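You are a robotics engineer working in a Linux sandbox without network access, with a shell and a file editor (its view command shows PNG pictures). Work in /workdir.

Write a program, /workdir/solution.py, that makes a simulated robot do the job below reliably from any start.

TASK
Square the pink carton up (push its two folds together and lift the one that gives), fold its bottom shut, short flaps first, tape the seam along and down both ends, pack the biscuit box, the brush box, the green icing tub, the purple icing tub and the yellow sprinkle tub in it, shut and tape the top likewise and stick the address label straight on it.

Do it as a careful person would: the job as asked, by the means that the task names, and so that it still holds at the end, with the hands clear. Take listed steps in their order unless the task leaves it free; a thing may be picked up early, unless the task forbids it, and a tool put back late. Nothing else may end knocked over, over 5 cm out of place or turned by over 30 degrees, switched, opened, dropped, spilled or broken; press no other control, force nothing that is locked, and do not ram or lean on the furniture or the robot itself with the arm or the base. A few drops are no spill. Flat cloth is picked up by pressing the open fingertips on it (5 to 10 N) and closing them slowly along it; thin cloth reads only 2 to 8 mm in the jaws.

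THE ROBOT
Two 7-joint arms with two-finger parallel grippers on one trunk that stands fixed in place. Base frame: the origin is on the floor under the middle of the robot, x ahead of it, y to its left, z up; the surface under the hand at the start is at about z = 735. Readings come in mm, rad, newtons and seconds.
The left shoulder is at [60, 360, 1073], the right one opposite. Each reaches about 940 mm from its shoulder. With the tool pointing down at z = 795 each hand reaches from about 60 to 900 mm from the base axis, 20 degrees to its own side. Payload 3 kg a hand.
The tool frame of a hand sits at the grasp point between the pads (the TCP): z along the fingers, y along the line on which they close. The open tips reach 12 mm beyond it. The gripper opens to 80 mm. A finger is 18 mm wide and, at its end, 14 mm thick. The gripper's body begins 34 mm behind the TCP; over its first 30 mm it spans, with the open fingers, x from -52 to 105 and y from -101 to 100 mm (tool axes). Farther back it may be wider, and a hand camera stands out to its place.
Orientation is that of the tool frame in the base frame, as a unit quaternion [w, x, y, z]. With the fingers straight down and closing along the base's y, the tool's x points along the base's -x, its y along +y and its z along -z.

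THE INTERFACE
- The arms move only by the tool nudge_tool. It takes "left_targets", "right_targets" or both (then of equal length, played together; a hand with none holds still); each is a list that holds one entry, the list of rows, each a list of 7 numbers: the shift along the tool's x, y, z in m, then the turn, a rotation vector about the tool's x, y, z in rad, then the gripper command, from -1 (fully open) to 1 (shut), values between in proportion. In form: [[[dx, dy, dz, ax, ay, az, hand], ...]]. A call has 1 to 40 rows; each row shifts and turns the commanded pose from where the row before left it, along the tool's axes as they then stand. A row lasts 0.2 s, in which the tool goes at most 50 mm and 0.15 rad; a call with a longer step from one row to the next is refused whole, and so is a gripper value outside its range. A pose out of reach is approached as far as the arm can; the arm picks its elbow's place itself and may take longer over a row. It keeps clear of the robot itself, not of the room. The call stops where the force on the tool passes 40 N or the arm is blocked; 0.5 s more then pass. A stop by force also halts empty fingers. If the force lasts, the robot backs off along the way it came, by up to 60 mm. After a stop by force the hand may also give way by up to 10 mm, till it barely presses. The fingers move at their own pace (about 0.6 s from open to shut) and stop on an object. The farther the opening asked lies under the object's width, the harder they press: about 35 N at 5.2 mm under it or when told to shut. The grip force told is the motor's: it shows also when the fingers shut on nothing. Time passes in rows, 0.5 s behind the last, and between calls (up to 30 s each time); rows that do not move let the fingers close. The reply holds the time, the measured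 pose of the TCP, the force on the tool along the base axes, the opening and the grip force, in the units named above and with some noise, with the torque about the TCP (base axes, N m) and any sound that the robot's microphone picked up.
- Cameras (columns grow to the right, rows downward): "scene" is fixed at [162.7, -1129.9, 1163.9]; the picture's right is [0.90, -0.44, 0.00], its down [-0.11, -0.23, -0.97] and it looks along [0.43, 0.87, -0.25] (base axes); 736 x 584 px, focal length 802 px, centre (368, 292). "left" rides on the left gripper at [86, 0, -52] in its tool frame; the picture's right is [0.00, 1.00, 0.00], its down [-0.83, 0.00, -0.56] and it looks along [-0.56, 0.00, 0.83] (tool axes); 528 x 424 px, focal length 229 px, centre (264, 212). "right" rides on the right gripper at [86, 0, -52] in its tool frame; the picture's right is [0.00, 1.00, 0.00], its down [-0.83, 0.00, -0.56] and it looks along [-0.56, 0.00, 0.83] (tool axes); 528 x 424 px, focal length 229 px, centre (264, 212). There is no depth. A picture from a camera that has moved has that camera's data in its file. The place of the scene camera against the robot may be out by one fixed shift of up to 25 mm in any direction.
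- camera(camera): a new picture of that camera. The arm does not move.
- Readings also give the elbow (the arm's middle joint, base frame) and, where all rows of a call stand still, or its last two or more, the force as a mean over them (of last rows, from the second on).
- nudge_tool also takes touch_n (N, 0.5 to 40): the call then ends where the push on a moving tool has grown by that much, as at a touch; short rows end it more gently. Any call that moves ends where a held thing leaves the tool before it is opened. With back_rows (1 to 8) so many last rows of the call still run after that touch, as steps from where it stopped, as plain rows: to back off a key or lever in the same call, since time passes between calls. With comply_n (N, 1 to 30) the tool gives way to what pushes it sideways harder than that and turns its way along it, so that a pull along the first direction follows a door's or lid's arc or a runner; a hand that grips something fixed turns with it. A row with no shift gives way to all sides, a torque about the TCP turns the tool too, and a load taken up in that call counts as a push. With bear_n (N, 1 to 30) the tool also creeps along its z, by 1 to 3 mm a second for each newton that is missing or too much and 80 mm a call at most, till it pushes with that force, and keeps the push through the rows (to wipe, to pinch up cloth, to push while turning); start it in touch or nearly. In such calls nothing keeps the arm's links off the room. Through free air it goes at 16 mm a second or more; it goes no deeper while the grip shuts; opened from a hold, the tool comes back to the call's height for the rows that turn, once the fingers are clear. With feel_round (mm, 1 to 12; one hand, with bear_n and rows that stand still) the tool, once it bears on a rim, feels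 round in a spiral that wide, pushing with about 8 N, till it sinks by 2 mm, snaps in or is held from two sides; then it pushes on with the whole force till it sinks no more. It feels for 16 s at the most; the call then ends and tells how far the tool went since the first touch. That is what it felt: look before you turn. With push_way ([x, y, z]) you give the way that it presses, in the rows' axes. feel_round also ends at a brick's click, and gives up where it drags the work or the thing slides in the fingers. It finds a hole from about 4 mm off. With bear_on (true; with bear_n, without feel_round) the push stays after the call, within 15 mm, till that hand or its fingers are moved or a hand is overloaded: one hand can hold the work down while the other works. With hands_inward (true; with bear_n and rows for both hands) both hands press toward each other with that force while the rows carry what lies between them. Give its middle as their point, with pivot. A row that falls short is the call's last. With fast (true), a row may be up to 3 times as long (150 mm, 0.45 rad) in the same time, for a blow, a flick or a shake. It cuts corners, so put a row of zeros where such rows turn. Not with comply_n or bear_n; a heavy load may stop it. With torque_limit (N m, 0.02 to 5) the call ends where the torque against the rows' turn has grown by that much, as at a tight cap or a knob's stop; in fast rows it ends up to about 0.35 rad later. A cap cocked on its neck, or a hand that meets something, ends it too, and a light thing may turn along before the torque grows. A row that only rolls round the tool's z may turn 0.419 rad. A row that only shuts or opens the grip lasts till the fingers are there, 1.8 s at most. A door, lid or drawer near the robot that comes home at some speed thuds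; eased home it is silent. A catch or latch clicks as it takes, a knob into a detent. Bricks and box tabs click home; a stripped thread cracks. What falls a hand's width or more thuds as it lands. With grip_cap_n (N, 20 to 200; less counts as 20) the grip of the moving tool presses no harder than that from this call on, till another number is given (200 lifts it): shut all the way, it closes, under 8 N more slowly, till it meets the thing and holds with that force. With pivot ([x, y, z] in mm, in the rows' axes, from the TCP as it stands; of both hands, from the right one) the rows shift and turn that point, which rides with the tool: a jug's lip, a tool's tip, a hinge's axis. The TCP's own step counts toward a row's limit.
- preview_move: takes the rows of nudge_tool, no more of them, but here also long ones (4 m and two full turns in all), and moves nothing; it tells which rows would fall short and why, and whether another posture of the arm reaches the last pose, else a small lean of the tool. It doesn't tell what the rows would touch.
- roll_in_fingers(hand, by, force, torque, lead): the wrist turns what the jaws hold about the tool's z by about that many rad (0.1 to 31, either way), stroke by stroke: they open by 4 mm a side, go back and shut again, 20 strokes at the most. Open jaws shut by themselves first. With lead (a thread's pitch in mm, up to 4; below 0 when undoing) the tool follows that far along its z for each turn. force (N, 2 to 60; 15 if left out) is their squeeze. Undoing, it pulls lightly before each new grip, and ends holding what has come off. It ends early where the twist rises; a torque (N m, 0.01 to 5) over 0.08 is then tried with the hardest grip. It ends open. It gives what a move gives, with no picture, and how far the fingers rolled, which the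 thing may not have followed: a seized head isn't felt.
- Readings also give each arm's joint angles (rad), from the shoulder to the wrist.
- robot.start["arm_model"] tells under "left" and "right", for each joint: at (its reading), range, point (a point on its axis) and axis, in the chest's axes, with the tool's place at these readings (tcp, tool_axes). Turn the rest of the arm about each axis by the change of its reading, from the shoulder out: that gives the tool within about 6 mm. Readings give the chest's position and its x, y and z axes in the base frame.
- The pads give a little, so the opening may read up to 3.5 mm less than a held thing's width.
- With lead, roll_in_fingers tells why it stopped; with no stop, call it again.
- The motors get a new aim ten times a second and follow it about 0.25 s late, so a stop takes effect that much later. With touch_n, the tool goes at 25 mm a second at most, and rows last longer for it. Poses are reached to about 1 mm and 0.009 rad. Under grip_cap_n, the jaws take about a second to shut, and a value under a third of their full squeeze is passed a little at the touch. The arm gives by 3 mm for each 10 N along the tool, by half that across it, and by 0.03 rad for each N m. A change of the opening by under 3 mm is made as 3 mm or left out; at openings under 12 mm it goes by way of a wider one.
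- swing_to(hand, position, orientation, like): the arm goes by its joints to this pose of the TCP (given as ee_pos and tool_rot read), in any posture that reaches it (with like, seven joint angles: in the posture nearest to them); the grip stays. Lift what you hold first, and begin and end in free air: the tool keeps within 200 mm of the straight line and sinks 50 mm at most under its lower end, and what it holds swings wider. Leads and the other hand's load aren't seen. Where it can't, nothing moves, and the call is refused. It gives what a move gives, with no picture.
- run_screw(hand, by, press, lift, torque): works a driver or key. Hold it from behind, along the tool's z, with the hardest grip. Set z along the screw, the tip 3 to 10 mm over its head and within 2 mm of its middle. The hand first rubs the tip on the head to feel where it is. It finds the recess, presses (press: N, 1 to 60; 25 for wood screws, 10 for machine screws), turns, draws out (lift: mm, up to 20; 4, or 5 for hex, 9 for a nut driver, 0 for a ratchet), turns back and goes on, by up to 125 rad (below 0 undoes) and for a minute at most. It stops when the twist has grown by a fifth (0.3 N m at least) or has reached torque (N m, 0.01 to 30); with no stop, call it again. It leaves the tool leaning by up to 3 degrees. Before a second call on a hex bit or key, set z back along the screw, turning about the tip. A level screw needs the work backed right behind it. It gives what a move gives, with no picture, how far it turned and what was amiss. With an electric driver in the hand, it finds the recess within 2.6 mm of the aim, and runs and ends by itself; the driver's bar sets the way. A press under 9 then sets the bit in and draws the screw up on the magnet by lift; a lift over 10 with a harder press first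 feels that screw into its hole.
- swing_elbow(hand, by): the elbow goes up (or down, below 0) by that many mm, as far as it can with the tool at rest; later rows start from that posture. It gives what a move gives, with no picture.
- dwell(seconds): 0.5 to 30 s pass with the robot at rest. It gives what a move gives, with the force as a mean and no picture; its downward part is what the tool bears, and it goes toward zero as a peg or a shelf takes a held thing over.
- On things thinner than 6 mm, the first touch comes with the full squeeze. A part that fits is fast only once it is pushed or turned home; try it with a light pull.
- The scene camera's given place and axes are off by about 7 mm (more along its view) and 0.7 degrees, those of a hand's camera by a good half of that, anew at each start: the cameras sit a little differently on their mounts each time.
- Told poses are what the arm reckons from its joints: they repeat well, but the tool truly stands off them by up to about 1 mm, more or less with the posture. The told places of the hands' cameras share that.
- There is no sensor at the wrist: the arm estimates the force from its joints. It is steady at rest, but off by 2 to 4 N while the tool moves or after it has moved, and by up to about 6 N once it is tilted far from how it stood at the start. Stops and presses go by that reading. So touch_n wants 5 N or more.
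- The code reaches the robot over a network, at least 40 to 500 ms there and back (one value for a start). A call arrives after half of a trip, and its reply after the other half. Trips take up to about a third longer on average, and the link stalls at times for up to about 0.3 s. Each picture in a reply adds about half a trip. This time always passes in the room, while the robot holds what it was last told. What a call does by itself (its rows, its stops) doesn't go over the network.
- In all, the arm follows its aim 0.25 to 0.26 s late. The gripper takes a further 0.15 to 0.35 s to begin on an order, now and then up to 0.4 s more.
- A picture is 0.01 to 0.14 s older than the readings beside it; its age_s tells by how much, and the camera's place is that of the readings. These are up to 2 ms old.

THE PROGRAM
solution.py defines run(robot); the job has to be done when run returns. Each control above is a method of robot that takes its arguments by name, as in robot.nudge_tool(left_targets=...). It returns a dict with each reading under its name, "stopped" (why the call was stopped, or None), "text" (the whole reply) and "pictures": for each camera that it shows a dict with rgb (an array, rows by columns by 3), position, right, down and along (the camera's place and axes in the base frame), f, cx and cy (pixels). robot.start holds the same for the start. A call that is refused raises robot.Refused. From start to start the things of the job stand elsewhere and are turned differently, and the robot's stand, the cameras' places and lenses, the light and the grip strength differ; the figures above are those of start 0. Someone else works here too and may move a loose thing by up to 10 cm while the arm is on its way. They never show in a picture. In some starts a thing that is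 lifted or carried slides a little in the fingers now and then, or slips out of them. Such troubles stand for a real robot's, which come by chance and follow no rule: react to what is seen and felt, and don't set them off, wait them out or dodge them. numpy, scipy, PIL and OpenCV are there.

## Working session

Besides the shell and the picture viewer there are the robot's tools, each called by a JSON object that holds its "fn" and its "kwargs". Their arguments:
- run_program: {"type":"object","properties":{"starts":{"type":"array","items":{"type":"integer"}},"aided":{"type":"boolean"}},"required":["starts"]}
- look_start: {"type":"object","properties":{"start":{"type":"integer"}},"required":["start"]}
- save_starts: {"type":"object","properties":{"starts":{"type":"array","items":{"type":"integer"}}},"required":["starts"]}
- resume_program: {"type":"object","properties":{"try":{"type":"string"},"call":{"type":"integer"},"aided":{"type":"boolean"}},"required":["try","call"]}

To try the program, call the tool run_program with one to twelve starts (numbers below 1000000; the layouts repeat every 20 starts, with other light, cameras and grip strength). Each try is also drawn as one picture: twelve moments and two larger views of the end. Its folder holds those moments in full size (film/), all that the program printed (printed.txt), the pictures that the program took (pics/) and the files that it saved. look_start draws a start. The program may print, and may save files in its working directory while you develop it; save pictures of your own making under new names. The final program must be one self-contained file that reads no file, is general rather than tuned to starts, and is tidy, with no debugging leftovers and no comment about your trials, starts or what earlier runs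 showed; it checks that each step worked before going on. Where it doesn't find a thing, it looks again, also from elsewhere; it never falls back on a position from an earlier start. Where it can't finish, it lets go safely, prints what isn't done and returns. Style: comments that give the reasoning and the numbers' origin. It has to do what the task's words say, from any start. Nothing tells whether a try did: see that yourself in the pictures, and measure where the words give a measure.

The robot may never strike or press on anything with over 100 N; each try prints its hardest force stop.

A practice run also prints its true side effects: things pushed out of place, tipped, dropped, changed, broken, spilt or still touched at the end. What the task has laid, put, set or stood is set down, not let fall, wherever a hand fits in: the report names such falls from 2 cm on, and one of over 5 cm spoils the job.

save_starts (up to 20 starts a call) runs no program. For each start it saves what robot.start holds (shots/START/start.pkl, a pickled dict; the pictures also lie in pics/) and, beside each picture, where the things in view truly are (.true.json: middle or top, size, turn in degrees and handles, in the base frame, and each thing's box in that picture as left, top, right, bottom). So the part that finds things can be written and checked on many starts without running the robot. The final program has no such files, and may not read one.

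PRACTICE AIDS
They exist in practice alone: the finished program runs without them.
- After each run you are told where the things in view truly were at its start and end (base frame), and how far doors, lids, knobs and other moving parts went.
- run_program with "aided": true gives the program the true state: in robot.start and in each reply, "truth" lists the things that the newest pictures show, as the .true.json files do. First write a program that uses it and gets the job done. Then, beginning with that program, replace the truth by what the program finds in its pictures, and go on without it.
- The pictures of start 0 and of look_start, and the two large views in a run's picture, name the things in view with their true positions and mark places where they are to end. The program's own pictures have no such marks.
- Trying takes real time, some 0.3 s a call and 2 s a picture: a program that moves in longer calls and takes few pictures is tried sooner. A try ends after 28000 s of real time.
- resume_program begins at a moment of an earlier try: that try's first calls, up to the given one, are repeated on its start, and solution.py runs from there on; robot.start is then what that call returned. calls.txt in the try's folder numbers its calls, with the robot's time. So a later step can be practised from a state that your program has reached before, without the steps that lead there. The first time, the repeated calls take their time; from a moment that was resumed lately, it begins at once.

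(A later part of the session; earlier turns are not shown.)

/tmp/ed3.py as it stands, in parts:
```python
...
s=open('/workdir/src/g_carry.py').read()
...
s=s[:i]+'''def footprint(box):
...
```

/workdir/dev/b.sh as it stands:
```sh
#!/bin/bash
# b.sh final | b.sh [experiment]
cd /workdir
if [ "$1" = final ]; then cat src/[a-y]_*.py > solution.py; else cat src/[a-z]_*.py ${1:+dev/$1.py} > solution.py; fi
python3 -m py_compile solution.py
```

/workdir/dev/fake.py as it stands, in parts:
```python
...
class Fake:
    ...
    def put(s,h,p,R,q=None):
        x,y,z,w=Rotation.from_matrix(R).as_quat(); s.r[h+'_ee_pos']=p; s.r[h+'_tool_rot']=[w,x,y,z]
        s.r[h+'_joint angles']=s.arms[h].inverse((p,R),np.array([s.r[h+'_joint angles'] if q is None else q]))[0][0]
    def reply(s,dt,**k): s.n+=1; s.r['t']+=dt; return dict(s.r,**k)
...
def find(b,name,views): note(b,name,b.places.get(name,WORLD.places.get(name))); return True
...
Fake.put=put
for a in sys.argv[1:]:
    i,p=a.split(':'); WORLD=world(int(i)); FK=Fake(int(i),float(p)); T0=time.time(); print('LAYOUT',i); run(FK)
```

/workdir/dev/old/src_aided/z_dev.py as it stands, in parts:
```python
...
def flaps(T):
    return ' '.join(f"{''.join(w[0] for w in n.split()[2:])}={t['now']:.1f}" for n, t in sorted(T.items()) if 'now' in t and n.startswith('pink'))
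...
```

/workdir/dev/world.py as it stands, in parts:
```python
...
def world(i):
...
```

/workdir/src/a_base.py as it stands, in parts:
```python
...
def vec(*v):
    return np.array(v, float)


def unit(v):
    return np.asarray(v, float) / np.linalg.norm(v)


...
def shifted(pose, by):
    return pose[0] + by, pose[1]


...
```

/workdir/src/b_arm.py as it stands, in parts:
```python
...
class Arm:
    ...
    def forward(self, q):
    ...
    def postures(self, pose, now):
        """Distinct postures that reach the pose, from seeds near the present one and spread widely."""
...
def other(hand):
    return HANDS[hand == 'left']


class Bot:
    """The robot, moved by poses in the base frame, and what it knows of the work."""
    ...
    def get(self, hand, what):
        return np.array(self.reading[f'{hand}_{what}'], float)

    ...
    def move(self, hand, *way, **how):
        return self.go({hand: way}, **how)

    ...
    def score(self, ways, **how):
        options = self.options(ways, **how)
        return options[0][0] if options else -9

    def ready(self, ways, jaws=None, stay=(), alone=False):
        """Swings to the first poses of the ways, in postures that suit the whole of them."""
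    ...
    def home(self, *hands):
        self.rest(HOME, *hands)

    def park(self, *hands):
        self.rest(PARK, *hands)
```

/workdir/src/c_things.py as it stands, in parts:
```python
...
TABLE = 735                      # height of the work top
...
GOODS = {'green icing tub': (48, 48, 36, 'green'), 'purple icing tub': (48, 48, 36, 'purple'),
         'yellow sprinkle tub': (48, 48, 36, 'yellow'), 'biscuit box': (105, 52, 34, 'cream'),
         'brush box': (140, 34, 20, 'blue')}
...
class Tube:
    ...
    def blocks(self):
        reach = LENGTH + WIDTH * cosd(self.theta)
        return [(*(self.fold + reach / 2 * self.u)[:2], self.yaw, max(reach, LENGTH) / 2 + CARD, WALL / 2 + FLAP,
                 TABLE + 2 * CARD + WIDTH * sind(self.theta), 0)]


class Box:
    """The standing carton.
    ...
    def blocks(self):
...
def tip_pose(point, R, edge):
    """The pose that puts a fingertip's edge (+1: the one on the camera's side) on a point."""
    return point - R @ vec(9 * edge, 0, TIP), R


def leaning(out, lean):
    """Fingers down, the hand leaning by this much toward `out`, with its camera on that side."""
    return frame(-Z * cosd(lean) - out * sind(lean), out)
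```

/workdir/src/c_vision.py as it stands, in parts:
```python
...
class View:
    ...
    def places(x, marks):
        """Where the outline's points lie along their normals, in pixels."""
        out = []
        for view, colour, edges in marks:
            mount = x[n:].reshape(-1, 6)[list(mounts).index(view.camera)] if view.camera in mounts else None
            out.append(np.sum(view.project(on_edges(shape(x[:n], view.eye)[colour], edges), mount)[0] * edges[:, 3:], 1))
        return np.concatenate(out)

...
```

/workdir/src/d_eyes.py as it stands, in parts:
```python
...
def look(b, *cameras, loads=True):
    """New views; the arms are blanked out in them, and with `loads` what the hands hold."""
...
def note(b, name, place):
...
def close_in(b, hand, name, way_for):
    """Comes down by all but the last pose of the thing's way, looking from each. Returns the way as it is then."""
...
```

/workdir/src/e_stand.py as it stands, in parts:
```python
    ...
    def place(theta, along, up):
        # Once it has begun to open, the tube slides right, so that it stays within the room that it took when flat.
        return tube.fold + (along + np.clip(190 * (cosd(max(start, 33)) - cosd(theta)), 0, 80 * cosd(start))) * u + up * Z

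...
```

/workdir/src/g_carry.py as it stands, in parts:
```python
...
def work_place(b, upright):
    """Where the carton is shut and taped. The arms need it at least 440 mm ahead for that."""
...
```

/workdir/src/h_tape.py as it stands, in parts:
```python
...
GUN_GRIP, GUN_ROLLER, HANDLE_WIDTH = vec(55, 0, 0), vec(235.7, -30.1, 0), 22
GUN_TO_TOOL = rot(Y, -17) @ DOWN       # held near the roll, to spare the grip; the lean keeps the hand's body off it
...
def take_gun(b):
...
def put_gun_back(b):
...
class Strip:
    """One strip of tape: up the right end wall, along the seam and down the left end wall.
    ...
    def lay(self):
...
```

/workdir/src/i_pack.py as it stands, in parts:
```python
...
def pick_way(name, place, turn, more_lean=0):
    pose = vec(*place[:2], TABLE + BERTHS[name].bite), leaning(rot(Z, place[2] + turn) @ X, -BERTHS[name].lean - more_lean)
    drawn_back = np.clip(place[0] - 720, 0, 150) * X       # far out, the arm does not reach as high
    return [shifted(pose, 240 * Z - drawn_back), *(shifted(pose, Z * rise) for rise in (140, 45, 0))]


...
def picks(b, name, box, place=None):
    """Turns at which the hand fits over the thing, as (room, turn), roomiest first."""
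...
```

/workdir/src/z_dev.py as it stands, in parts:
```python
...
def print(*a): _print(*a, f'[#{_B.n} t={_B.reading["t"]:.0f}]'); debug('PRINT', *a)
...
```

View /tmp/m.png

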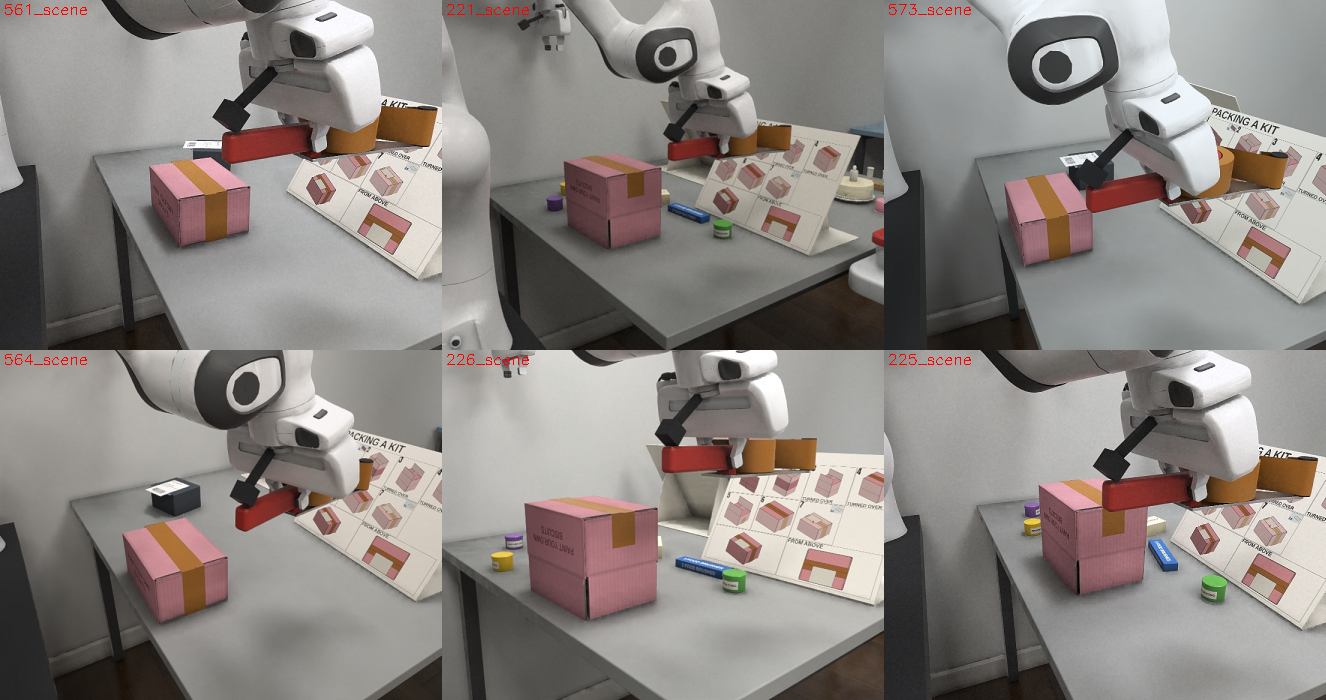

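```bash
cd /workdir; sed -n 60,105p src/z_dev.py | cut -c1-220; grep -h "slide" runs/08[48]*/log.txt | cut -c1-70 | awk '{printf "%s | ", $0} NR%4==0 {print ""}' | head -40; grep -n "def gun_shape" -A14 src/*.py | cut -c1-170; grep -n "def slid" -A8 src/*.py
```

```text
    if 'pink carton' not in T: return None
    c = T['pink carton']; a = vec(cosd(c['yaw']), sind(c['yaw']), 0)
    if not standing: return vec(*(vec(*c['centre']) - 105 * a)[:2], c['yaw'], th)
    up = c['centre'][2] < 845; t0 = 90 if np.isnan(th) else th; n = np.cross(Z, a) * (-1 if up else 1)
    C = vec(*c['centre']) + n * (1.5 + 75 * sind(t0)) + a * 75 * cosd(t0); box = Box(C[0], C[1], c['yaw'], up, 0, [np.nan] * 4)
    for name, t in T.items():
        if name.endswith('top flap' if up else 'bottom flap'):
            d = vec(*t['pivot']) - box.rim
            box.flaps[('left' if d @ box.s > 0 else 'right') if abs(d @ box.s) > 50 else ('far' if d @ box.f > 0 else 'near')] = t['now']
    box.skew = (90 - th) * np.sign((a @ box.s) * (n @ box.f)); return box.numbers()
@_wrap(G, 'find_carton')
def _(old, b, views):
    ok = old(b, views); t = true_carton(b.truth, bool(b.box)); x = (b.box or b.tube).numbers() if ok else None
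    e = None if t is None or x is None else x - t
    debug(f'   #{b.n} carton', x if x is None else x.round(), _fits(), *([] if e is None else ['err', e[:4], 'true', t[4:].round(), 'BAD' * bool(np.abs(e[:2]).max() > 3 and b.lessons)])); return ok
@_wrap(G, 'find')
def _(old, b, name, views):
    ok = old(b, name, views); t = b.truth.get({'tape gun': 'red tape gun', 'label': 'address label'}.get(name, name)); e = []
    if ok and t:
        e = b.places[name] - vec(*t.get('handles', [t['centre']])[0][:2], t['yaw'] + 90 * (name == 'label')); e[2] = wrap(e[2], 180) * (not name.endswith('tub')); e = ['err', e, 'BAD' * bool(np.abs(e).max() > (3 if len(v
    debug(f'   #{b.n} find', name, b.places[name].round() if ok else None, _fits(), *e); return ok
@_wrap(G, 'gun_slide')
def _(old, b):
    hand = 'right'; s = old(b); name, place, grip = b.held[hand]; t = b.truth.get({'tape gun': 'red tape gun'}.get(name, name)); p, R = b.pose(hand); e = []
    if t: e = ['true', grip[1].T @ (vec(*place[:2], TABLE + (GOODS[name][2] / 2 if name in GOODS else 29)) - grip[0]) - R.T @ (vec(*t.get('handles', [t['centre']])[0]) - p)]
    debug(f'   #{b.n} held', name, s, _fits(), *e); return s
@_wrap(G, 'lies_inside')
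def _(old, b, name, views):
    ok = old(b, name, views); t = b.truth.get(name); box = b.box
    debug(f'   #{b.n} inside', name, ok, *([vec((vec(*t['centre']) - box.rim) @ box.s, (vec(*t['centre']) - box.rim) @ box.f, t['centre'][2]).round(), 'tilt', t['tilt']] if t else [])); return ok
for _n in ('taped', 'label_on_top', 'work_place'):
    @_wrap(G, _n)
    def _(old, b, *a, _n=_n):
        r = old(b, *a); debug(f'   #{b.n}', _n, r.numbers()[:2] if isinstance(r, Box) else r, _fits())
        if _n == 'label_on_top' and r is not None: d = vec(*r[:2], 0) - b.box.foot(-TABLE); print('label at', vec(d @ b.box.s, d @ b.box.f, r[2] - b.box.yaw))
        return r
@_wrap(G, 'learn_mounts')
def _(old, b, views):
    try: old(b, views)
    finally: debug('   mounts', b.mounts, _fits())
@_wrap(G, 'carry_out')
def _(old, b, words, step):
    b.step = words; debug('=====', words, b.n, b.reading['t'], 'cpu', round(time.process_time()))
    try: return old(b, words, step)
    except Exception:
        debug(traceback.format_exc()); raise
src/c_vision.py:299:def gun_shape(place, eye):
src/c_vision.py-300-    """The handle, the hub and the roll of the lying tape gun."""
src/c_vision.py-301-    return {'red': [cuboid(place, 128, 20.7, 15.3, 43.4, 6.5), cylinder(place, 35, 53, 53.7, 130.5, 27.2)],
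src/c_vision.py-302-            'orange': [cylinder(place, 53.2, 5, 54.2, 130.5, 27.2)]}
src/c_vision.py-303-
src/c_vision.py-304-
src/c_vision.py-305-def label_shape(height):
src/c_vision.py-306-    return lambda place, eye: {'white': [cuboid(place, LABEL_LENGTH, LABEL_WIDTH, height - TABLE, height - TABLE)]}
src/a_base.py:70:def slid(pose, slide):
src/a_base.py-71-    """The pose for a hand whose load has slid between the pads: along the tool's x and z, and about its y."""
src/a_base.py-72-    return pose[0] + pose[1] @ vec(slide[0], 0, slide[1]), pose[1] @ rot(Y, slide[2])
src/a_base.py-73-
src/a_base.py-74-
src/a_base.py-75-def steps_between(a, b, step, turn):
src/a_base.py-76-    """How many steps of at most `step` mm and `turn` rad lead from one pose to the other."""
src/a_base.py-77-    angle = Rotation.from_matrix(a[1].T @ b[1]).magnitude()
src/a_base.py-78-    return int(max(1, np.ceil(max(np.linalg.norm(b[0] - a[0]) / step, angle / turn) - 1e-6)))
```

```bash
cd /workdir; for f in runs/0[78][48]*/log.txt; do s=$(grep "held tape gun" $f | sed 's/.*gun \(\[[^]]*\]\).*/\1/' | tr -s ' ' | tr '\n' ' '); [ -n "$s" ] && echo "$(echo $f | cut -d/ -f2) $s $(grep -c 'PRINT.*slipped out' $f)"; done | head -60; grep -h "held thing left" runs/0[78]*/log.txt | head -8
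```

```text
074_start1 [-3. -1.7 -0.2] [ 1.3 -3.2 0.6] [-3.3 -1.2 0.2] [ 0.3 -2.3 0.2]  0
074_start11 [0. 0. 0.]  0
074_start15 [-2.9 -0.3 0.6] [-0.5 0.3 -0. ] [-1.6 -0.2 0.4] [ 1. 0.2 -0.5]  0
074_start18 [0. 0. 0.] [ 2.7 -0.1 0.3] [0. 0. 0.] [ 2.1 -0.6 -0. ]  0
074_start19 [-4.7 1.1 0.1] [-1.1 1.9 -0.9] [-5.3 0.4 0.2] [-1.7 0.1 -1.5]  0
074_start2 [-1.8 -0.9 0.4] [ 0.8 0.2 -1.2] [-3.2 -1.4 0.1] [ 1.7 0.4 -1. ]  0
074_start3 [-2.9 0. -0.1] [ 2.8 -1.1 -0.4] [-1.8 -1.1 -0.1] [ 3.2 -1.8 -0.6]  0
074_start5 [-0.2 -1.9 -0. ] [ 4.3 -1.7 -0.2] [-0.8 -1.4 0.3] [ 2.9 -0.9 -0.1]  0
074_start6 [0. 0. 0.] [ 3.6 -0. 0.1] [0. 0. 0.] [ 5.8 -0.5 -0.1]  0
074_start9 [-1.9 -1.3 -0.5] [ 0.8 -3.6 -0. ] [ 0.6 -2. 0.4] [ 2.7 -3.2 -0.1]  0
078_start130 [-3.8 -2.2 -0.6] [ 2.5 1. -0.7] [-3.5 -1.3 -0.3] [ 2.5 1.2 -0.3]  0
078_start131 [-4.8 -1.8 -0.2] [ 1.5 0.3 -1. ] [-3.3 -2.3 -0. ] [ 2.4 1. -0.9]  0
078_start132 [-3. 1.9 -0.4] [-3.3 1.6 -2.1]  0
078_start133 [-2.1 -1.8 -0.5] [ 0.5 -2.9 0.3] [-0.2 -2.1 -0.2]  0
078_start134 [-5.1 -1.9 -0. ] [-2.2 -2.5 -0.2] [-2.2 -1.9 0.3]  0
078_start135 [-2.3 -2.9 0.5] [ 2.4 -2.7 0.2]  0
078_start137 [-3.5 -2.5 -1.4] [0. 0. 0.] [-3.7 -4.2 -1.7] [0. 0. 0.] [-3.9 -2.9 -1. ] [0. 0. 0.]  0
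078_start138 [-2.1 -0.4 -0.7] [ 3.3 0.2 -0.9] [-2.3 0.1 -0.2] [ 3.1 1.2 -0.7]  1
078_start139 [-2.5 -0.3 0.2] [ 0.7 -2. 0.2] [-2.9 -0.1 0.3] [-1. -1.2 -0.2]  0
078_start141 [-0.5 -0.7 -0.6] [ 0.8 -1. -1.4] [-2.6 -0.4 -0.4] [-0.3 -0.2 -1.5]  0
078_start146 [-4.3 -0.7 -0.2] [-2.9 -1. -0.7]  0
084_start140 [-3.5 0.7 -0. ] [-0.5 0.2 -0.6] [-2.7 0.9 0.3] [ 0.6 -0.2 -0.7]  2
084_start142 [-5.8 0.7 0.4] [-3. 0.1 0.1] [-4.9 0.6 0.4] [-2.8 0.2 -0.2]  0
084_start143 [-3.4 -1.2 0.4] [ 3.7 1.3 -0.3] [0. 0. 0.] [-5.1 -1.3 0.1] [ 0.1 2. -0.8]  1
084_start144 [-5. 0.6 -0.2] [-2.9 -0.3 -0.3] [-1.9 -0. -0.1] [-2.7 -0.6 0.5] [-1. -0.9 -0.4]  0
084_start147 [-3.3 -0. 0.5] [-0.5 1.4 0.8] [-2.3 1.5 0.4] [-2.6 0.4 0.8] [-1.6 0.9 0.7] [-1.9 1.8 0.8] [-3. -0.8 0.8] [-1.6 1.2 0.7]  0
084_start151 [-2.7 1.1 -0.2] [ 1.1 2.8 -1. ] [-4.2 0.4 -0.2] [ 1.6 1.1 -1.3]  0
084_start152 [-4.1 -1.6 0.2] [0.6 0.3 0.2] [-4.4 -0.9 0. ] [-0.1 0.4 -1.5]  0
084_start153 [-3.7 -3. -0.5] [ 2.1 -1.1 -0.4] [ -6.2 -13.4 -1.8] [ 3.9 -15.7 1.3]  1
084_start154 [-2.7 -1.2 0.3] [ 1.4 -0.5 0.7] [-2.2 -2. 0.2] [ 2.7 -1.7 -0.8]  2
084_start155 [-6.4 0.2 0.5] [1.7 3. 0.3] [-4.8 -0.3 0.8] [1.7 2.9 0.4]  0
084_start156 [-1.6 1.3 -0.2] [ 0. 0.5 -1.3] [-2.2 0.6 -0. ] [-0.3 0.3 -0.8]  0
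084_start166 [-2.8 -2.2 -0.1] [ 2.2 -0.1 -0.5] [ 0.4 1.9 -0.5] [-4.1 -0.6 -0.5] [ 2.7 1.3 -0.7]  0
088_start311 [-2.4 -1.4 0.3] [ 1.4 -1.1 -0.4] [-2. -1.5 0.1] [ 0. -0.5 -0.7]  0
088_start312 [-2.7 1.1 -0.2] [-0.9 -0.1 -1.1] [-1.1 1.1 0.1] [ 0.7 -0.3 -0.5]  0
088_start313 [ 0.9 -2.7 0.6] [ 2.5 -2.7 0.6] [ 0.5 -2.6 0.7] [ 2.7 -2. 0.6]  0
088_start314 [ 0.6 -2.4 0.2] [ 3.1 -4. 0. ] [-0.3 -2.2 -0.2] [ 2.9 -4.1 0.4]  1
088_start315 [-3.9 -0.6 -0.5] [-0.5 -1.2 -0.6] [-3. -1. -0.1] [ 1.6 -0.9 -0.3]  2
088_start316 [-2.8 -1.5 0. ] [-0.1 -2.6 0.3] [-1.7 -1.2 -0.1] [ 1.6 -1.9 0.3]  0
088_start317 [-1.1 -1.2 -1. ] [ 0.7 -2.1 -0.9] [-3. -1.8 -1.1] [-0.5 -3.1 -1.5]  3
088_start318 [-1.1 -1.8 -0.3] [ 3.7 -0.7 -0.3] [-2.3 -1. -0.1] [ 5.2 -1.6 -0.3]  0
088_start319 [-13.2 -14.1 -0. ] [-1.4 -6. 4.8] [-4.8 1.1 0.3] [-1.2 2. -1.3]  2
088_start320 [-4.4 0.6 -0. ] [-1.3 0.1 -0.6] [-2. 1.2 0.2] [ 1.3 0.3 -0.8]  0
088_start321 [-4.2 0.1 0.7] [-2.7 0.7 0.2]  1
088_start322 [-3.2 -1.2 0.3] [ 2.3 -2. 0.2] [-2.5 -1.5 -0.1] [ 2.5 -2.3 -0.9]  0
   >> stopped in row 5 (left hand): the held thing left the tool; the commanded pose is now the measured one
PRINT While packing the purple icing tub: stopped in row 5 (left hand): the held thing left the tool; the commanded pose is now the measured one.
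   >> stopped (left hand): the held thing left the tool; the commanded pose is now the measured one
PRINT While packing the purple icing tub: stopped (left hand): the held thing left the tool; the commanded pose is now the measured one.
   >> stopped (right hand): the held thing left the tool; the commanded pose is now the measured one
PRINT While taping the bottom: stopped (right hand): the held thing left the tool; the commanded pose is now the measured one.
   >> stopped in row 6 (right hand): the held thing left the tool; the commanded pose is now the measured one
PRINT While packing the purple icing tub: stopped in row 6 (right hand): the held thing left the tool; the commanded pose is now the measured one.
```

```bash
cd /workdir; cat > /tmp/sw.py <<'EOF'
src=open('/workdir/dev/fake.py').read().split("for a in sys.argv[1:]:")[0]
exec(src)
COM=(vec(130,10,0)-GUN_GRIP)@GUN_TO_TOOL
_sw=Fake.swing_to
def swing_to(s,hand,position,orientation,like):
    q0=np.array(s.r[hand+'_joint angles']); r=_sw(s,hand,position,orientation,like)
    if hand=='right' and B.held:
        tr=np.linspace(q0,s.r[hand+'_joint angles'],7); p,R,_,_=s.arms[hand].forward(tr); c=p+R@COM
        print('  ',q0,'->',tr[-1]); print('      ',' '.join(f'({x-B.edge:.0f},{y:.0f},{z-TABLE:.0f})' for x,y,z in c))
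    return r
Fake.swing_to=swing_to
def find_carton(b,views): b.blocks['carton']=b.box.blocks(); return True
for i in map(int,sys.argv[1:]):
  for up in (False,True):
    WORLD=world(i); FK=Fake(i,0); B=b=Bot(FK); b.places,b.blocks,b.edge,b.lessons=WORLD.places,WORLD.blocks,WORLD.edge,1
    if 'tape gun' not in b.places: continue
    if up:
        for n in GOODS: b.blocks.pop(n,None)
    b.box=work_place(b,up); b.box.flaps.update(left=90,right=90,far=60,near=60); b.blocks['carton']=b.box.blocks()
    print('layout',i,'up',up,'edge',round(b.edge),'gun',b.places['tape gun'],'box',b.box.rim)
    b.home(); take_gun(b)
    try: Strip(b).lay()
    except Trouble as t: print(t)
    print('  back'); put_gun_back(b)
EOF
OMP_NUM_THREADS=1 python3 /tmp/sw.py 4 0 11 14 2>&1 | cut -c1-200
```

```text
layout 4 up False edge 358 gun [ 452. -381.    9.] box [510.  -45.  911.5]
   [-0.3 -0.3  0.2  2.7  0.3  0.5 -0.4] -> [-0.2 -0.6  0.3  2.5 -2.2 -0.  -0.8]
       (221,-351,279) (237,-326,330) (239,-290,372) (227,-256,399) (203,-233,411) (177,-231,413) (152,-255,415)
  back
   [ 0.  -0.6  0.   2.5 -2.1  0.1 -1. ] -> [-0.4 -0.4  0.3  2.7  0.3  0.5 -0.4]
       (152,-275,415) (172,-255,407) (195,-254,398) (216,-270,383) (229,-297,358) (231,-327,322) (221,-351,279)
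layout 4 up True edge 358 gun [ 452. -381.    9.] box [490. -55. 839.]
   [-0.3 -0.3  0.2  2.7  0.3  0.5 -0.4] -> [-0.1 -0.7  0.3  2.6 -2.5  0.1 -0.4]
       (221,-351,279) (225,-321,310) (219,-286,333) (202,-253,345) (177,-235,345) (151,-238,341) (132,-265,343)
  back
   [ 0.1 -0.7  0.   2.7 -2.5  0.2 -0.6] -> [-0.3 -0.4  0.3  2.7  0.3  0.5 -0.4]
       (132,-285,343) (148,-262,339) (171,-257,339) (194,-270,336) (212,-294,325) (221,-324,305) (221,-351,279)
layout 0 up False edge 413 gun [ 544. -407.    3.] box [510.  -45.  911.5]
   [ 0.1 -0.1 -0.2  2.4  0.1  0.5 -0.2] -> [-0.2 -0.7  0.3  2.5 -2.2 -0.  -0.8]
       (260,-390,279) (263,-352,342) (248,-306,393) (217,-264,423) (176,-236,432) (134,-232,425) (97,-255,415)
  back
   [ 0.  -0.6  0.   2.5 -2.1  0.1 -1. ] -> [-0.1 -0.1  0.   2.4  0.1  0.5 -0.2]
       (97,-275,415) (131,-258,412) (170,-260,408) (208,-280,397) (239,-314,372) (257,-354,332) (260,-390,279)
layout 0 up True edge 413 gun [ 544. -407.    3.] box [510. -55. 839.]
   [ 0.1 -0.1 -0.2  2.4  0.1  0.5 -0.2] -> [-0.  -0.6  0.2  2.6 -2.5  0.2 -0.5]
       (260,-390,279) (252,-346,315) (231,-300,341) (199,-262,353) (161,-241,352) (125,-242,345) (97,-265,343)
  back
   [ 0.2 -0.6 -0.   2.6 -2.5  0.2 -0.6] -> [ 0.1 -0.1 -0.1  2.4  0.1  0.5 -0.2]
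       (97,-285,342) (123,-265,341) (157,-262,344) (194,-278,343) (226,-309,333) (249,-350,311) (260,-390,279)
layout 11 up False edge 484 gun [ 547. -414.    6.] box [570.  -45.  911.5]
   [ 0.1 -0.1 -0.2  2.4  0.1  0.5 -0.3] -> [ 0.2 -0.4 -0.1  2.4 -2.1  0.2 -1. ]
       (192,-390,279) (192,-349,320) (180,-308,353) (159,-274,375) (132,-253,390) (107,-247,401) (86,-255,415)
  back
   [ 0.3 -0.5 -0.2  2.4 -2.1  0.2 -1.1] -> [ 0.  -0.1 -0.1  2.4  0.1  0.5 -0.3]
       (86,-275,415) (105,-264,401) (130,-266,389) (156,-283,374) (178,-314,352) (191,-352,320) (192,-390,279)
layout 11 up True edge 484 gun [ 547. -414.    6.] box [570. -55. 839.]
   [ 0.1 -0.1 -0.2  2.4  0.1  0.5 -0.3] -> [ 0.5 -0.4 -0.3  2.5 -2.4  0.3 -0.8]
       (192,-390,279) (182,-347,300) (164,-308,314) (140,-280,321) (116,-264,326) (97,-261,332) (86,-265,343)
  back
   [ 0.6 -0.4 -0.5  2.5 -2.4  0.3 -0.8] -> [ 0.  -0.1 -0.1  2.4  0.1  0.5 -0.3]
       (86,-285,342) (96,-279,334) (114,-280,329) (138,-292,325) (162,-316,317) (181,-350,302) (192,-390,279)
layout 14 up False edge 265 gun [ 365. -419.   10.] box [440.  -75.  911.5]
   [ 0.7 -1.  -1.   2.8 -1.   0.9  0.4] -> [ 0.  -0.9 -0.   2.8 -1.7  0.  -1.5]
       (226,-387,279) (240,-375,348) (236,-354,399) (221,-328,427) (203,-307,434) (187,-293,428) (175,-285,415)
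  back
   [ 0.3 -1.  -0.3  2.8 -1.7  0.2 -1.6] -> [ 0.8 -1.1 -1.   2.8 -1.1  1.   0.4]
       (175,-305,415) (185,-307,411) (199,-313,408) (216,-326,397) (231,-346,374) (236,-369,334) (226,-387,279)
layout 14 up True edge 265 gun [ 365. -419.   10.] box [440. -55. 839.]
   [ 0.7 -1.  -1.   2.8 -1.   0.9  0.4] -> [-0.1 -0.9  0.3  2.8 -2.4  0.1 -0.5]
       (226,-387,279) (251,-390,365) (252,-362,429) (240,-317,454) (222,-276,439) (200,-256,395) (175,-265,343)
  back
   [ 0.1 -0.9 -0.   2.8 -2.3  0.1 -0.8] -> [ 0.8 -1.1 -1.   2.8 -1.1  1.   0.4]
       (175,-285,343) (197,-282,381) (218,-299,411) (236,-329,420) (247,-363,399) (246,-386,349) (226,-387,279)
```

```bash
cd /workdir; grep -n "GOODS =" -A4 src/*.py | cut -c1-200; sed -n 40,108p src/a_base.py; sed -n 95,150p src/d_eyes.py
```

```text
src/c_things.py:11:GOODS = {'green icing tub': (48, 48, 36, 'green'), 'purple icing tub': (48, 48, 36, 'purple'),
src/c_things.py-12-         'yellow sprinkle tub': (48, 48, 36, 'yellow'), 'biscuit box': (105, 52, 34, 'cream'),
src/c_things.py-13-         'brush box': (140, 34, 20, 'blue')}
src/c_things.py-14-LABEL_LENGTH, LABEL_WIDTH, FEEDER_TOP = 114, 76, TABLE + 75
src/c_things.py-15-TIP = 12.4                       # a fingertip's reach beyond the TCP; it is 18 wide
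    return np.asarray(v, float) / np.linalg.norm(v)


def sind(a):
    return np.sin(np.radians(a))


def cosd(a):
    return np.cos(np.radians(a))


def wrap(angle, period=360):
    return (angle + period / 2) % period - period / 2


def rot(axis, angle):
    return Rotation.from_rotvec(unit(axis) * np.radians(angle)).as_matrix()


def frame(z, x):
    """Axes with this z, and with their x as near to the given one as can be."""
    z = unit(z)
    x = unit(x - z * np.dot(x, z))
    return np.column_stack([x, np.cross(z, x), z])


def shifted(pose, by):
    return pose[0] + by, pose[1]


def slid(pose, slide):
    """The pose for a hand whose load has slid between the pads: along the tool's x and z, and about its y."""
    return pose[0] + pose[1] @ vec(slide[0], 0, slide[1]), pose[1] @ rot(Y, slide[2])


def steps_between(a, b, step, turn):
    """How many steps of at most `step` mm and `turn` rad lead from one pose to the other."""
    angle = Rotation.from_matrix(a[1].T @ b[1]).magnitude()
    return int(max(1, np.ceil(max(np.linalg.norm(b[0] - a[0]) / step, angle / turn) - 1e-6)))


def between(a, b, n):
    spin = Rotation.from_matrix(a[1].T @ b[1]).as_rotvec()
    return [(a[0] + (b[0] - a[0]) * k, a[1] @ Rotation.from_rotvec(spin * k).as_matrix())
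            for k in np.arange(1, n + 1) / n]


def filled(ways, step, turn):
    """The hands' ways (of equal length) with poses put in between, still in step with each other."""
    out = {hand: [way[0]] for hand, way in ways.items()}
    for k in range(1, len(next(iter(ways.values())))):
        n = max(steps_between(way[k - 1], way[k], step, turn) for way in ways.values())
        for hand, way in ways.items():
            out[hand] += between(way[k - 1], way[k], n)
    return out


def part(ways, start, stop=None):
    return {hand: way[start:stop] for hand, way in ways.items()}


def joined(stages):
    return {hand: [pose for ways in stages.values() for pose in ways[hand]] for hand in HANDS}


def paired(moments):
    """A list of (left pose, right pose) as the two hands' ways."""
    return {hand: [m[i] for m in moments] for i, hand in enumerate(HANDS)}

        return *(place[:2] + rot(Z, place[2])[:2, :2] @ vec(ahead, aside)), place[2], *size

    b.places[name] = place
    if name == 'tape gun':                             # handle, roll and head
        b.blocks[name] = [block(10, 0, 70, 14, TABLE + 45, 5), block(133, 27, 53, 53, TABLE + 58, 53),
                          block(215, -15, 33, 30, TABLE + 58, 10)]
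    elif name == 'label':                              # with its feeder
        b.blocks[name] = [block(14, 0, 71, 60, FEEDER_TOP, 0)]
    else:
        length, width, height, _ = GOODS[name]
        b.blocks[name] = [block(0, 0, length / 2, width / 2, TABLE + height, width / 2 * (length == width))]


def find(b, name, views):
    """Fits a loose thing, where it was or else wherever its colour shows. The label points away from the robot."""
    shape, colour, height, length, width = sought(name)

    def scaled(numbers, eye):
        # From near by, a few millimetres of doubt in the camera's height make some percent of the size.
        return {colour: [solid + (solid - vec(*numbers[:2], 0)) * vec(1, 1, 0) * numbers[3] / 100 for solid in solids]
                for colour, solids in shape(numbers[:3], eye).items()}

    def guesses(views):
        if name in b.places:
            yield np.r_[b.places[name], 0]
        for place in search(views, colour, height, length, width, np.arange(-90, 90, 8) if length > width else [0]):
            yield np.r_[place, 0]
            if name == 'tape gun':                     # once dropped, it may point any way
                yield np.r_[place + vec(0, 0, 180), 0]

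    # Pale patches abound, so they have to fit better. What other things hide from most views has to fit well in one.
    attempts = [(views, 0.62 if colour in ('cream', 'white') else 0.45)] + [([view], 0.8) for view in views[:0:-1]]
    for some, least in attempts:
        numbers, merit = best_fit(some, scaled, guesses(some), vec(30, 30, 20, 1.5), least)
        b.fallen.pop(name, None)
        if length == width and name in b.taken:        # a tub that has been dropped may lie on its side
            turned = (guess + vec(0, 0, turn, 0) for guess in guesses(some) for turn in range(0, 180, 30))
            lying, more = best_fit(some, fallen_shape(colour), turned, vec(30, 30, 30, 2), least, 0.9)
            if more > 1.6 * merit:                     # from near by the right shape explains three times as much
                numbers, b.fallen[name] = vec(*lying[:2], 0), lying[2] + 180 * (lying[3] < 0)
        if numbers is not None:
            note(b, name, numbers[:3])
            return True
    return False


def close_in(b, hand, name, way_for):
    """Comes down by all but the last pose of the thing's way, looking from each. Returns the way as it is then."""
    for stage in range(len(way_for(b.places[name])) - 1):
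        for _ in range(3):
            before = b.places[name]
            b.move(hand, way_for(before)[stage], step=30)
            if not find(b, name, look(b, hand)):
                raise Trouble(f'the {name} is not seen')
            off = np.hypot(*(b.places[name] - before)[:2])
            if off > 20:
```

```bash
cd /workdir; grep -n "def tip_pose" -B8 -A6 src/*.py | cut -c1-160; cat > /tmp/r1.py <<'EOF'
exec(open('/workdir/dev/world.py').read())
b=world(8); b.blocks={}
sh=vec(60,360,0)
for lean in (0,7,14,20,30,40,50):
  out=unit(vec(886,92,0)-sh); row=[]
  for z in (TABLE+46,TABLE+100,TABLE+180):
    best=None
    for r in range(760,1000,5):
        pose=(sh+out*r+z*Z, leaning(out,lean))
        arm=b.arms['left']; q=arm.postures(pose,arm.zero)
        if len(q) and q[:,3].max()>0.62: best=r
        elif best: break
    row.append(best)
  print(lean,row, leaning(out,lean)[:,2].round(2))
EOF
python3 /tmp/r1.py
```

```text
src/c_things.py-65-        def out(*sides):
src/c_things.py-66-            return max(CARD, *(-FLAP * sind(self.flaps[side]) for side in sides))
src/c_things.py-67-
src/c_things.py-68-        top = self.rim[2] + max(CARD, *(FLAP * cosd(self.flaps[side]) + CARD for side in SIDES))
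src/c_things.py-69-        return [(*self.rim[:2], self.yaw, LENGTH / 2 + out('left', 'right'), WIDTH / 2 + CARD, top, 0),
src/c_things.py-70-                (*self.rim[:2], self.yaw, END, WIDTH / 2 + out('far', 'near'), top, 0)]
src/c_things.py-71-
src/c_things.py-72-
src/c_things.py:73:def tip_pose(point, R, edge):
src/c_things.py-74-    """The pose that puts a fingertip's edge (+1: the one on the camera's side) on a point."""
src/c_things.py-75-    return point - R @ vec(9 * edge, 0, TIP), R
src/c_things.py-76-
src/c_things.py-77-
src/c_things.py-78-def leaning(out, lean):
src/c_things.py-79-    """Fingers down, the hand leaning by this much toward `out`, with its camera on that side."""
0 [800, 800, 800] [-0.  0. -1.]
7 [775, 775, 775] [-0.1  0.  -1. ]
14 [None, None, None] [-0.2  0.1 -1. ]
20 [None, None, None] [-0.3  0.1 -0.9]
30 [None, None, None] [-0.5  0.1 -0.9]
40 [None, None, None] [-0.6  0.2 -0.8]
50 [None, None, None] [-0.7  0.2 -0.6]
```

```bash
cd /workdir; cat > /tmp/r1.py <<'EOF'
exec(open('/workdir/dev/world.py').read())
b=world(8); b.blocks={}
sh=vec(60,360,0)
for lean in (0,7,14,20,30,40,50,60):
  out=unit(vec(886,92,0)-sh); row=[]
  for z in (TABLE+35,TABLE+100,TABLE+180):
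    best=None
    for r in range(760,1050,5):
        pose=(sh+out*r+z*Z, leaning(-out,lean))
        arm=b.arms['left']; q=arm.postures(pose,arm.zero)
        if len(q) and q[:,3].max()>0.62: best=r
        elif best: break
    row.append(best)
  print(lean,row)
for i,pl in ((8,(886,92,107)),(0,(882,61,-54))):
    b=world(i); name='biscuit box'; note(b,name,vec(*pl)); b.box=Box(510,-55,90,True,0,(-72,)*4); b.blocks['carton']=b.box.blocks()
    for n in list(GOODS)[:3]: b.blocks.pop(n)
    print(picks(b,name,None))
    for turn in (0,180):
        print(turn,[[round(float(b.score({'left':pick_way(name,b.places[name],turn,ml)[k:]},alone=True)),2) for k in (0,3)] for ml in (0,8,16,24,32)])
EOF
python3 /tmp/r1.py
```

```text
0 [795, 800, 800]
7 [820, 825, 825]
14 [840, 850, 850]
20 [855, 865, 870]
30 [875, 885, 895]
40 [885, 900, 915]
50 [890, 910, 925]
60 [885, 905, 925]
[(15, 180), (15, 0)]
0 [[-3.35, -9.0], [-3.84, -9.0], [-9.0, -9.0], [-9.0, -9.0], [-9.0, -9.0]]
180 [[-1.68, -9.0], [-1.37, -9.0], [-1.17, -9.0], [-0.92, -9.0], [-0.67, -9.0]]
[(15, 180), (15, 0)]
0 [[-1.81, -9.0], [-1.83, -9.0], [-1.24, -9.0], [-0.13, -0.15], [-0.05, -0.05]]
180 [[-3.51, -9.0], [-9.0, -9.0], [-9.0, -9.0], [-9.0, -9.0], [-9.0, -9.0]]
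```

```bash
cd /workdir; cat > dev/e38.py <<'EOF'

def trial(b, name, lean, side):
    length, width, height, _ = GOODS[name]
    hand = 'left' if b.places[name][1] > -20 else 'right'
    def way_for(place):
        out = unit((vec(*place[:2], 0) - b.arms[hand].points[0]) * vec(1, 1, 0))
        pose = tip_pose(vec(*place[:2], TABLE + height) - out * width / 5, leaning(-out * side, lean * side), side)
        return [shifted(pose, 110 * Z - 80 * out), pose]
    b.park(other(hand)); b.ready({hand: way_for(b.places[name])}, 16)
    start = close_in(b, hand, name, way_for)[1]
    before = b.places[name]
    b.move(hand, shifted(start, 20 * Z))
    b.move(hand, shifted(start, -6 * Z), step=4, touch_n=7)
    down = (b.aim[hand][0][2] - start[0][2] - 3.5) * Z
    b.move(hand, shifted(start, down), shifted(start, down - 12 * X), step=4, still=2)
    f = b.get(hand, 'contact_force')
    b.move(hand, shifted(start, 110 * Z - 80 * X))
    find(b, name, look(b, hand))
    print(name, lean, side, 'moved', b.places[name] - before, 'force', f, 'down', down[2])

STEPS = (STEPS[0], *((n, partial(trial, name=n, lean=l, side=s)) for n, l, s in (('biscuit box', 15, -1), ('biscuit box', 25, -1), ('biscuit box', 35, -1), ('biscuit box', 25, 1), ('brush box', 25, -1))))
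TRIES = 1
EOF
dev/b.sh e38
```

```text
(no output)
```

{"fn": "run_program", "kwargs": {"starts": [8]}}

```text
start 8: the program ran to its end; ended at 106 s after 55 calls; force stops 0; side effects: none; picture: runs/097_start8/film.png
truly, at the start (base frame, mm): pink carton middle [482.0, 47.0, 737.0], turned -64.0 degrees; biscuit box middle [813.0, 81.0, 752.0], turned 113.0 degrees; pink carton inside top [441.0, 27.0, 813.0], turned -64.0 degrees; brush box middle [711.0, 24.0, 745.0], turned -96.0 degrees; green icing tub middle [657.0, -261.0, 753.0], turned -125.0 degrees; purple icing tub middle [635.0, 215.0, 753.0], turned 71.0 degrees; yellow sprinkle tub middle [439.0, 226.0, 753.0], turned 100.0 degrees; address label middle [726.0, 233.0, 810.0], turned -98.0 degrees; pink carton right wall middle [560.0, -116.0, 739.0], turned to 2.0 degrees (shut 90.0, open 0.0); pink carton right top flap middle [636.0, -79.0, 739.0], turned to -0.0 degrees (shut 90.0, open 0.0); pink carton back wall middle [547.0, -89.0, 746.0], turned to 178.0 degrees (shut 90.0, open 0.0); red tape gun middle [562.0, -398.0, 764.0], turned 9.0 degrees; carton leaflet middle [882.0, -215.0, 868.0], turned -94.0 degrees; pink carton left top flap middle [545.0, 110.0, 743.0], turned to 0.0 degrees (shut 90.0, open 0.0); pink carton back top flap middle [627.0, -50.0, 746.0], turned to 0.0 degrees (shut 90.0, open 0.0); pink carton right bottom flap middle [483.0, -152.0, 739.0], turned to -0.0 degrees (shut 90.0, open 0.0)
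truly, at the end (base frame, mm): biscuit box middle [842.0, 108.0, 752.0], turned 118.0 degrees; pink carton inside top [441.0, 27.0, 813.0], turned -64.0 degrees; brush box middle [700.0, 27.0, 745.0], turned -96.0 degrees; green icing tub middle [657.0, -261.0, 753.0], turned -125.0 degrees; purple icing tub middle [635.0, 215.0, 753.0], turned 71.0 degrees; yellow sprinkle tub middle [439.0, 226.0, 753.0], turned 100.0 degrees; address label middle [722.0, 234.0, 810.0], turned -101.0 degrees; pink carton back top flap middle [627.0, -50.0, 746.0], turned to 0.0 degrees (shut 90.0, open 0.0); pink carton front top flap middle [562.0, 85.0, 737.0], turned to 0.0 degrees (shut 90.0, open 0.0); pink carton right top flap middle [636.0, -79.0, 739.0], turned to -0.0 degrees (shut 90.0, open 0.0); pink carton left top flap middle [545.0, 110.0, 743.0], turned to 0.0 degrees (shut 90.0, open 0.0); pink carton back wall middle [547.0, -89.0, 746.0], turned to 178.0 degrees (shut 90.0, open 0.0); pink carton right wall middle [560.0, -116.0, 739.0], turned to 2.0 degrees (shut 90.0, open 0.0); pink carton left wall middle [469.0, 74.0, 743.0], turned to 2.0 degrees (shut 90.0, open 0.0); pink carton back bottom flap middle [466.0, -127.0, 746.0], turned to 0.0 degrees (shut 90.0, open 0.0); label feeder middle [747.0, 229.0, 772.0], turned -101.0 degrees
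truly, parts that move: pink carton right wall turns from 90 (shut) to 0 (open) degrees: 2 at the start, 2 to 2 on the way, 2 at the end; pink carton right top flap turns from 90 (shut) to 0 (open) degrees: -0 at the start, -0 to -0 on the way, -0 at the end; pink carton back wall turns from 90 (shut) to 0 (open) degrees: 178 at the start, 178 to 178 on the way, 178 at the end; pink carton left top flap turns from 90 (shut) to 0 (open) degrees: 0 at the start, 0 to 0 on the way, 0 at the end; pink carton back top flap turns from 90 (shut) to 0 (open) degrees: 0 at the start, 0 to 0 on the way, 0 at the end; pink carton right bottom flap turns from 90 (shut) to 0 (open) degrees: -0 at the start, -0 to -0 on the way, -0 at the end; pink carton back bottom flap turns from 90 (shut) to 0 (open) degrees: 0 at the start, 0 to 0 on the way, 0 at the end; pink carton left wall turns from 90 (shut) to 0 (open) degrees: 2 at the start, 2 to 2 on the way, 2 at the end
biscuit box 15 -1 moved [67.5 25.4  3. ] force [ 9.5 -4.7 -1.6] down -9.5 [#23 t=46]
biscuit box 25 -1 moved [-14.8  -1.1   0.1] force [3.9 0.  6.2] down -3.8417809149207187 [#31 t=58]
biscuit box 35 -1 moved [-11.4   0.9   0.1] force [2.5 0.6 6.1] down -3.71967327634286 [#39 t=72]
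biscuit box 25 1 moved [-12.6  -1.3   1.5] force [3.8 1.  5.3] down -3.641780914920787 [#47 t=89]
brush box 25 -1 moved [-11.2   1.8   0.3] force [4.1 1.7 6.3] down -3.641780914920787 [#55 t=105]
The carton is packed, taped and labelled. [#55 t=105]
```

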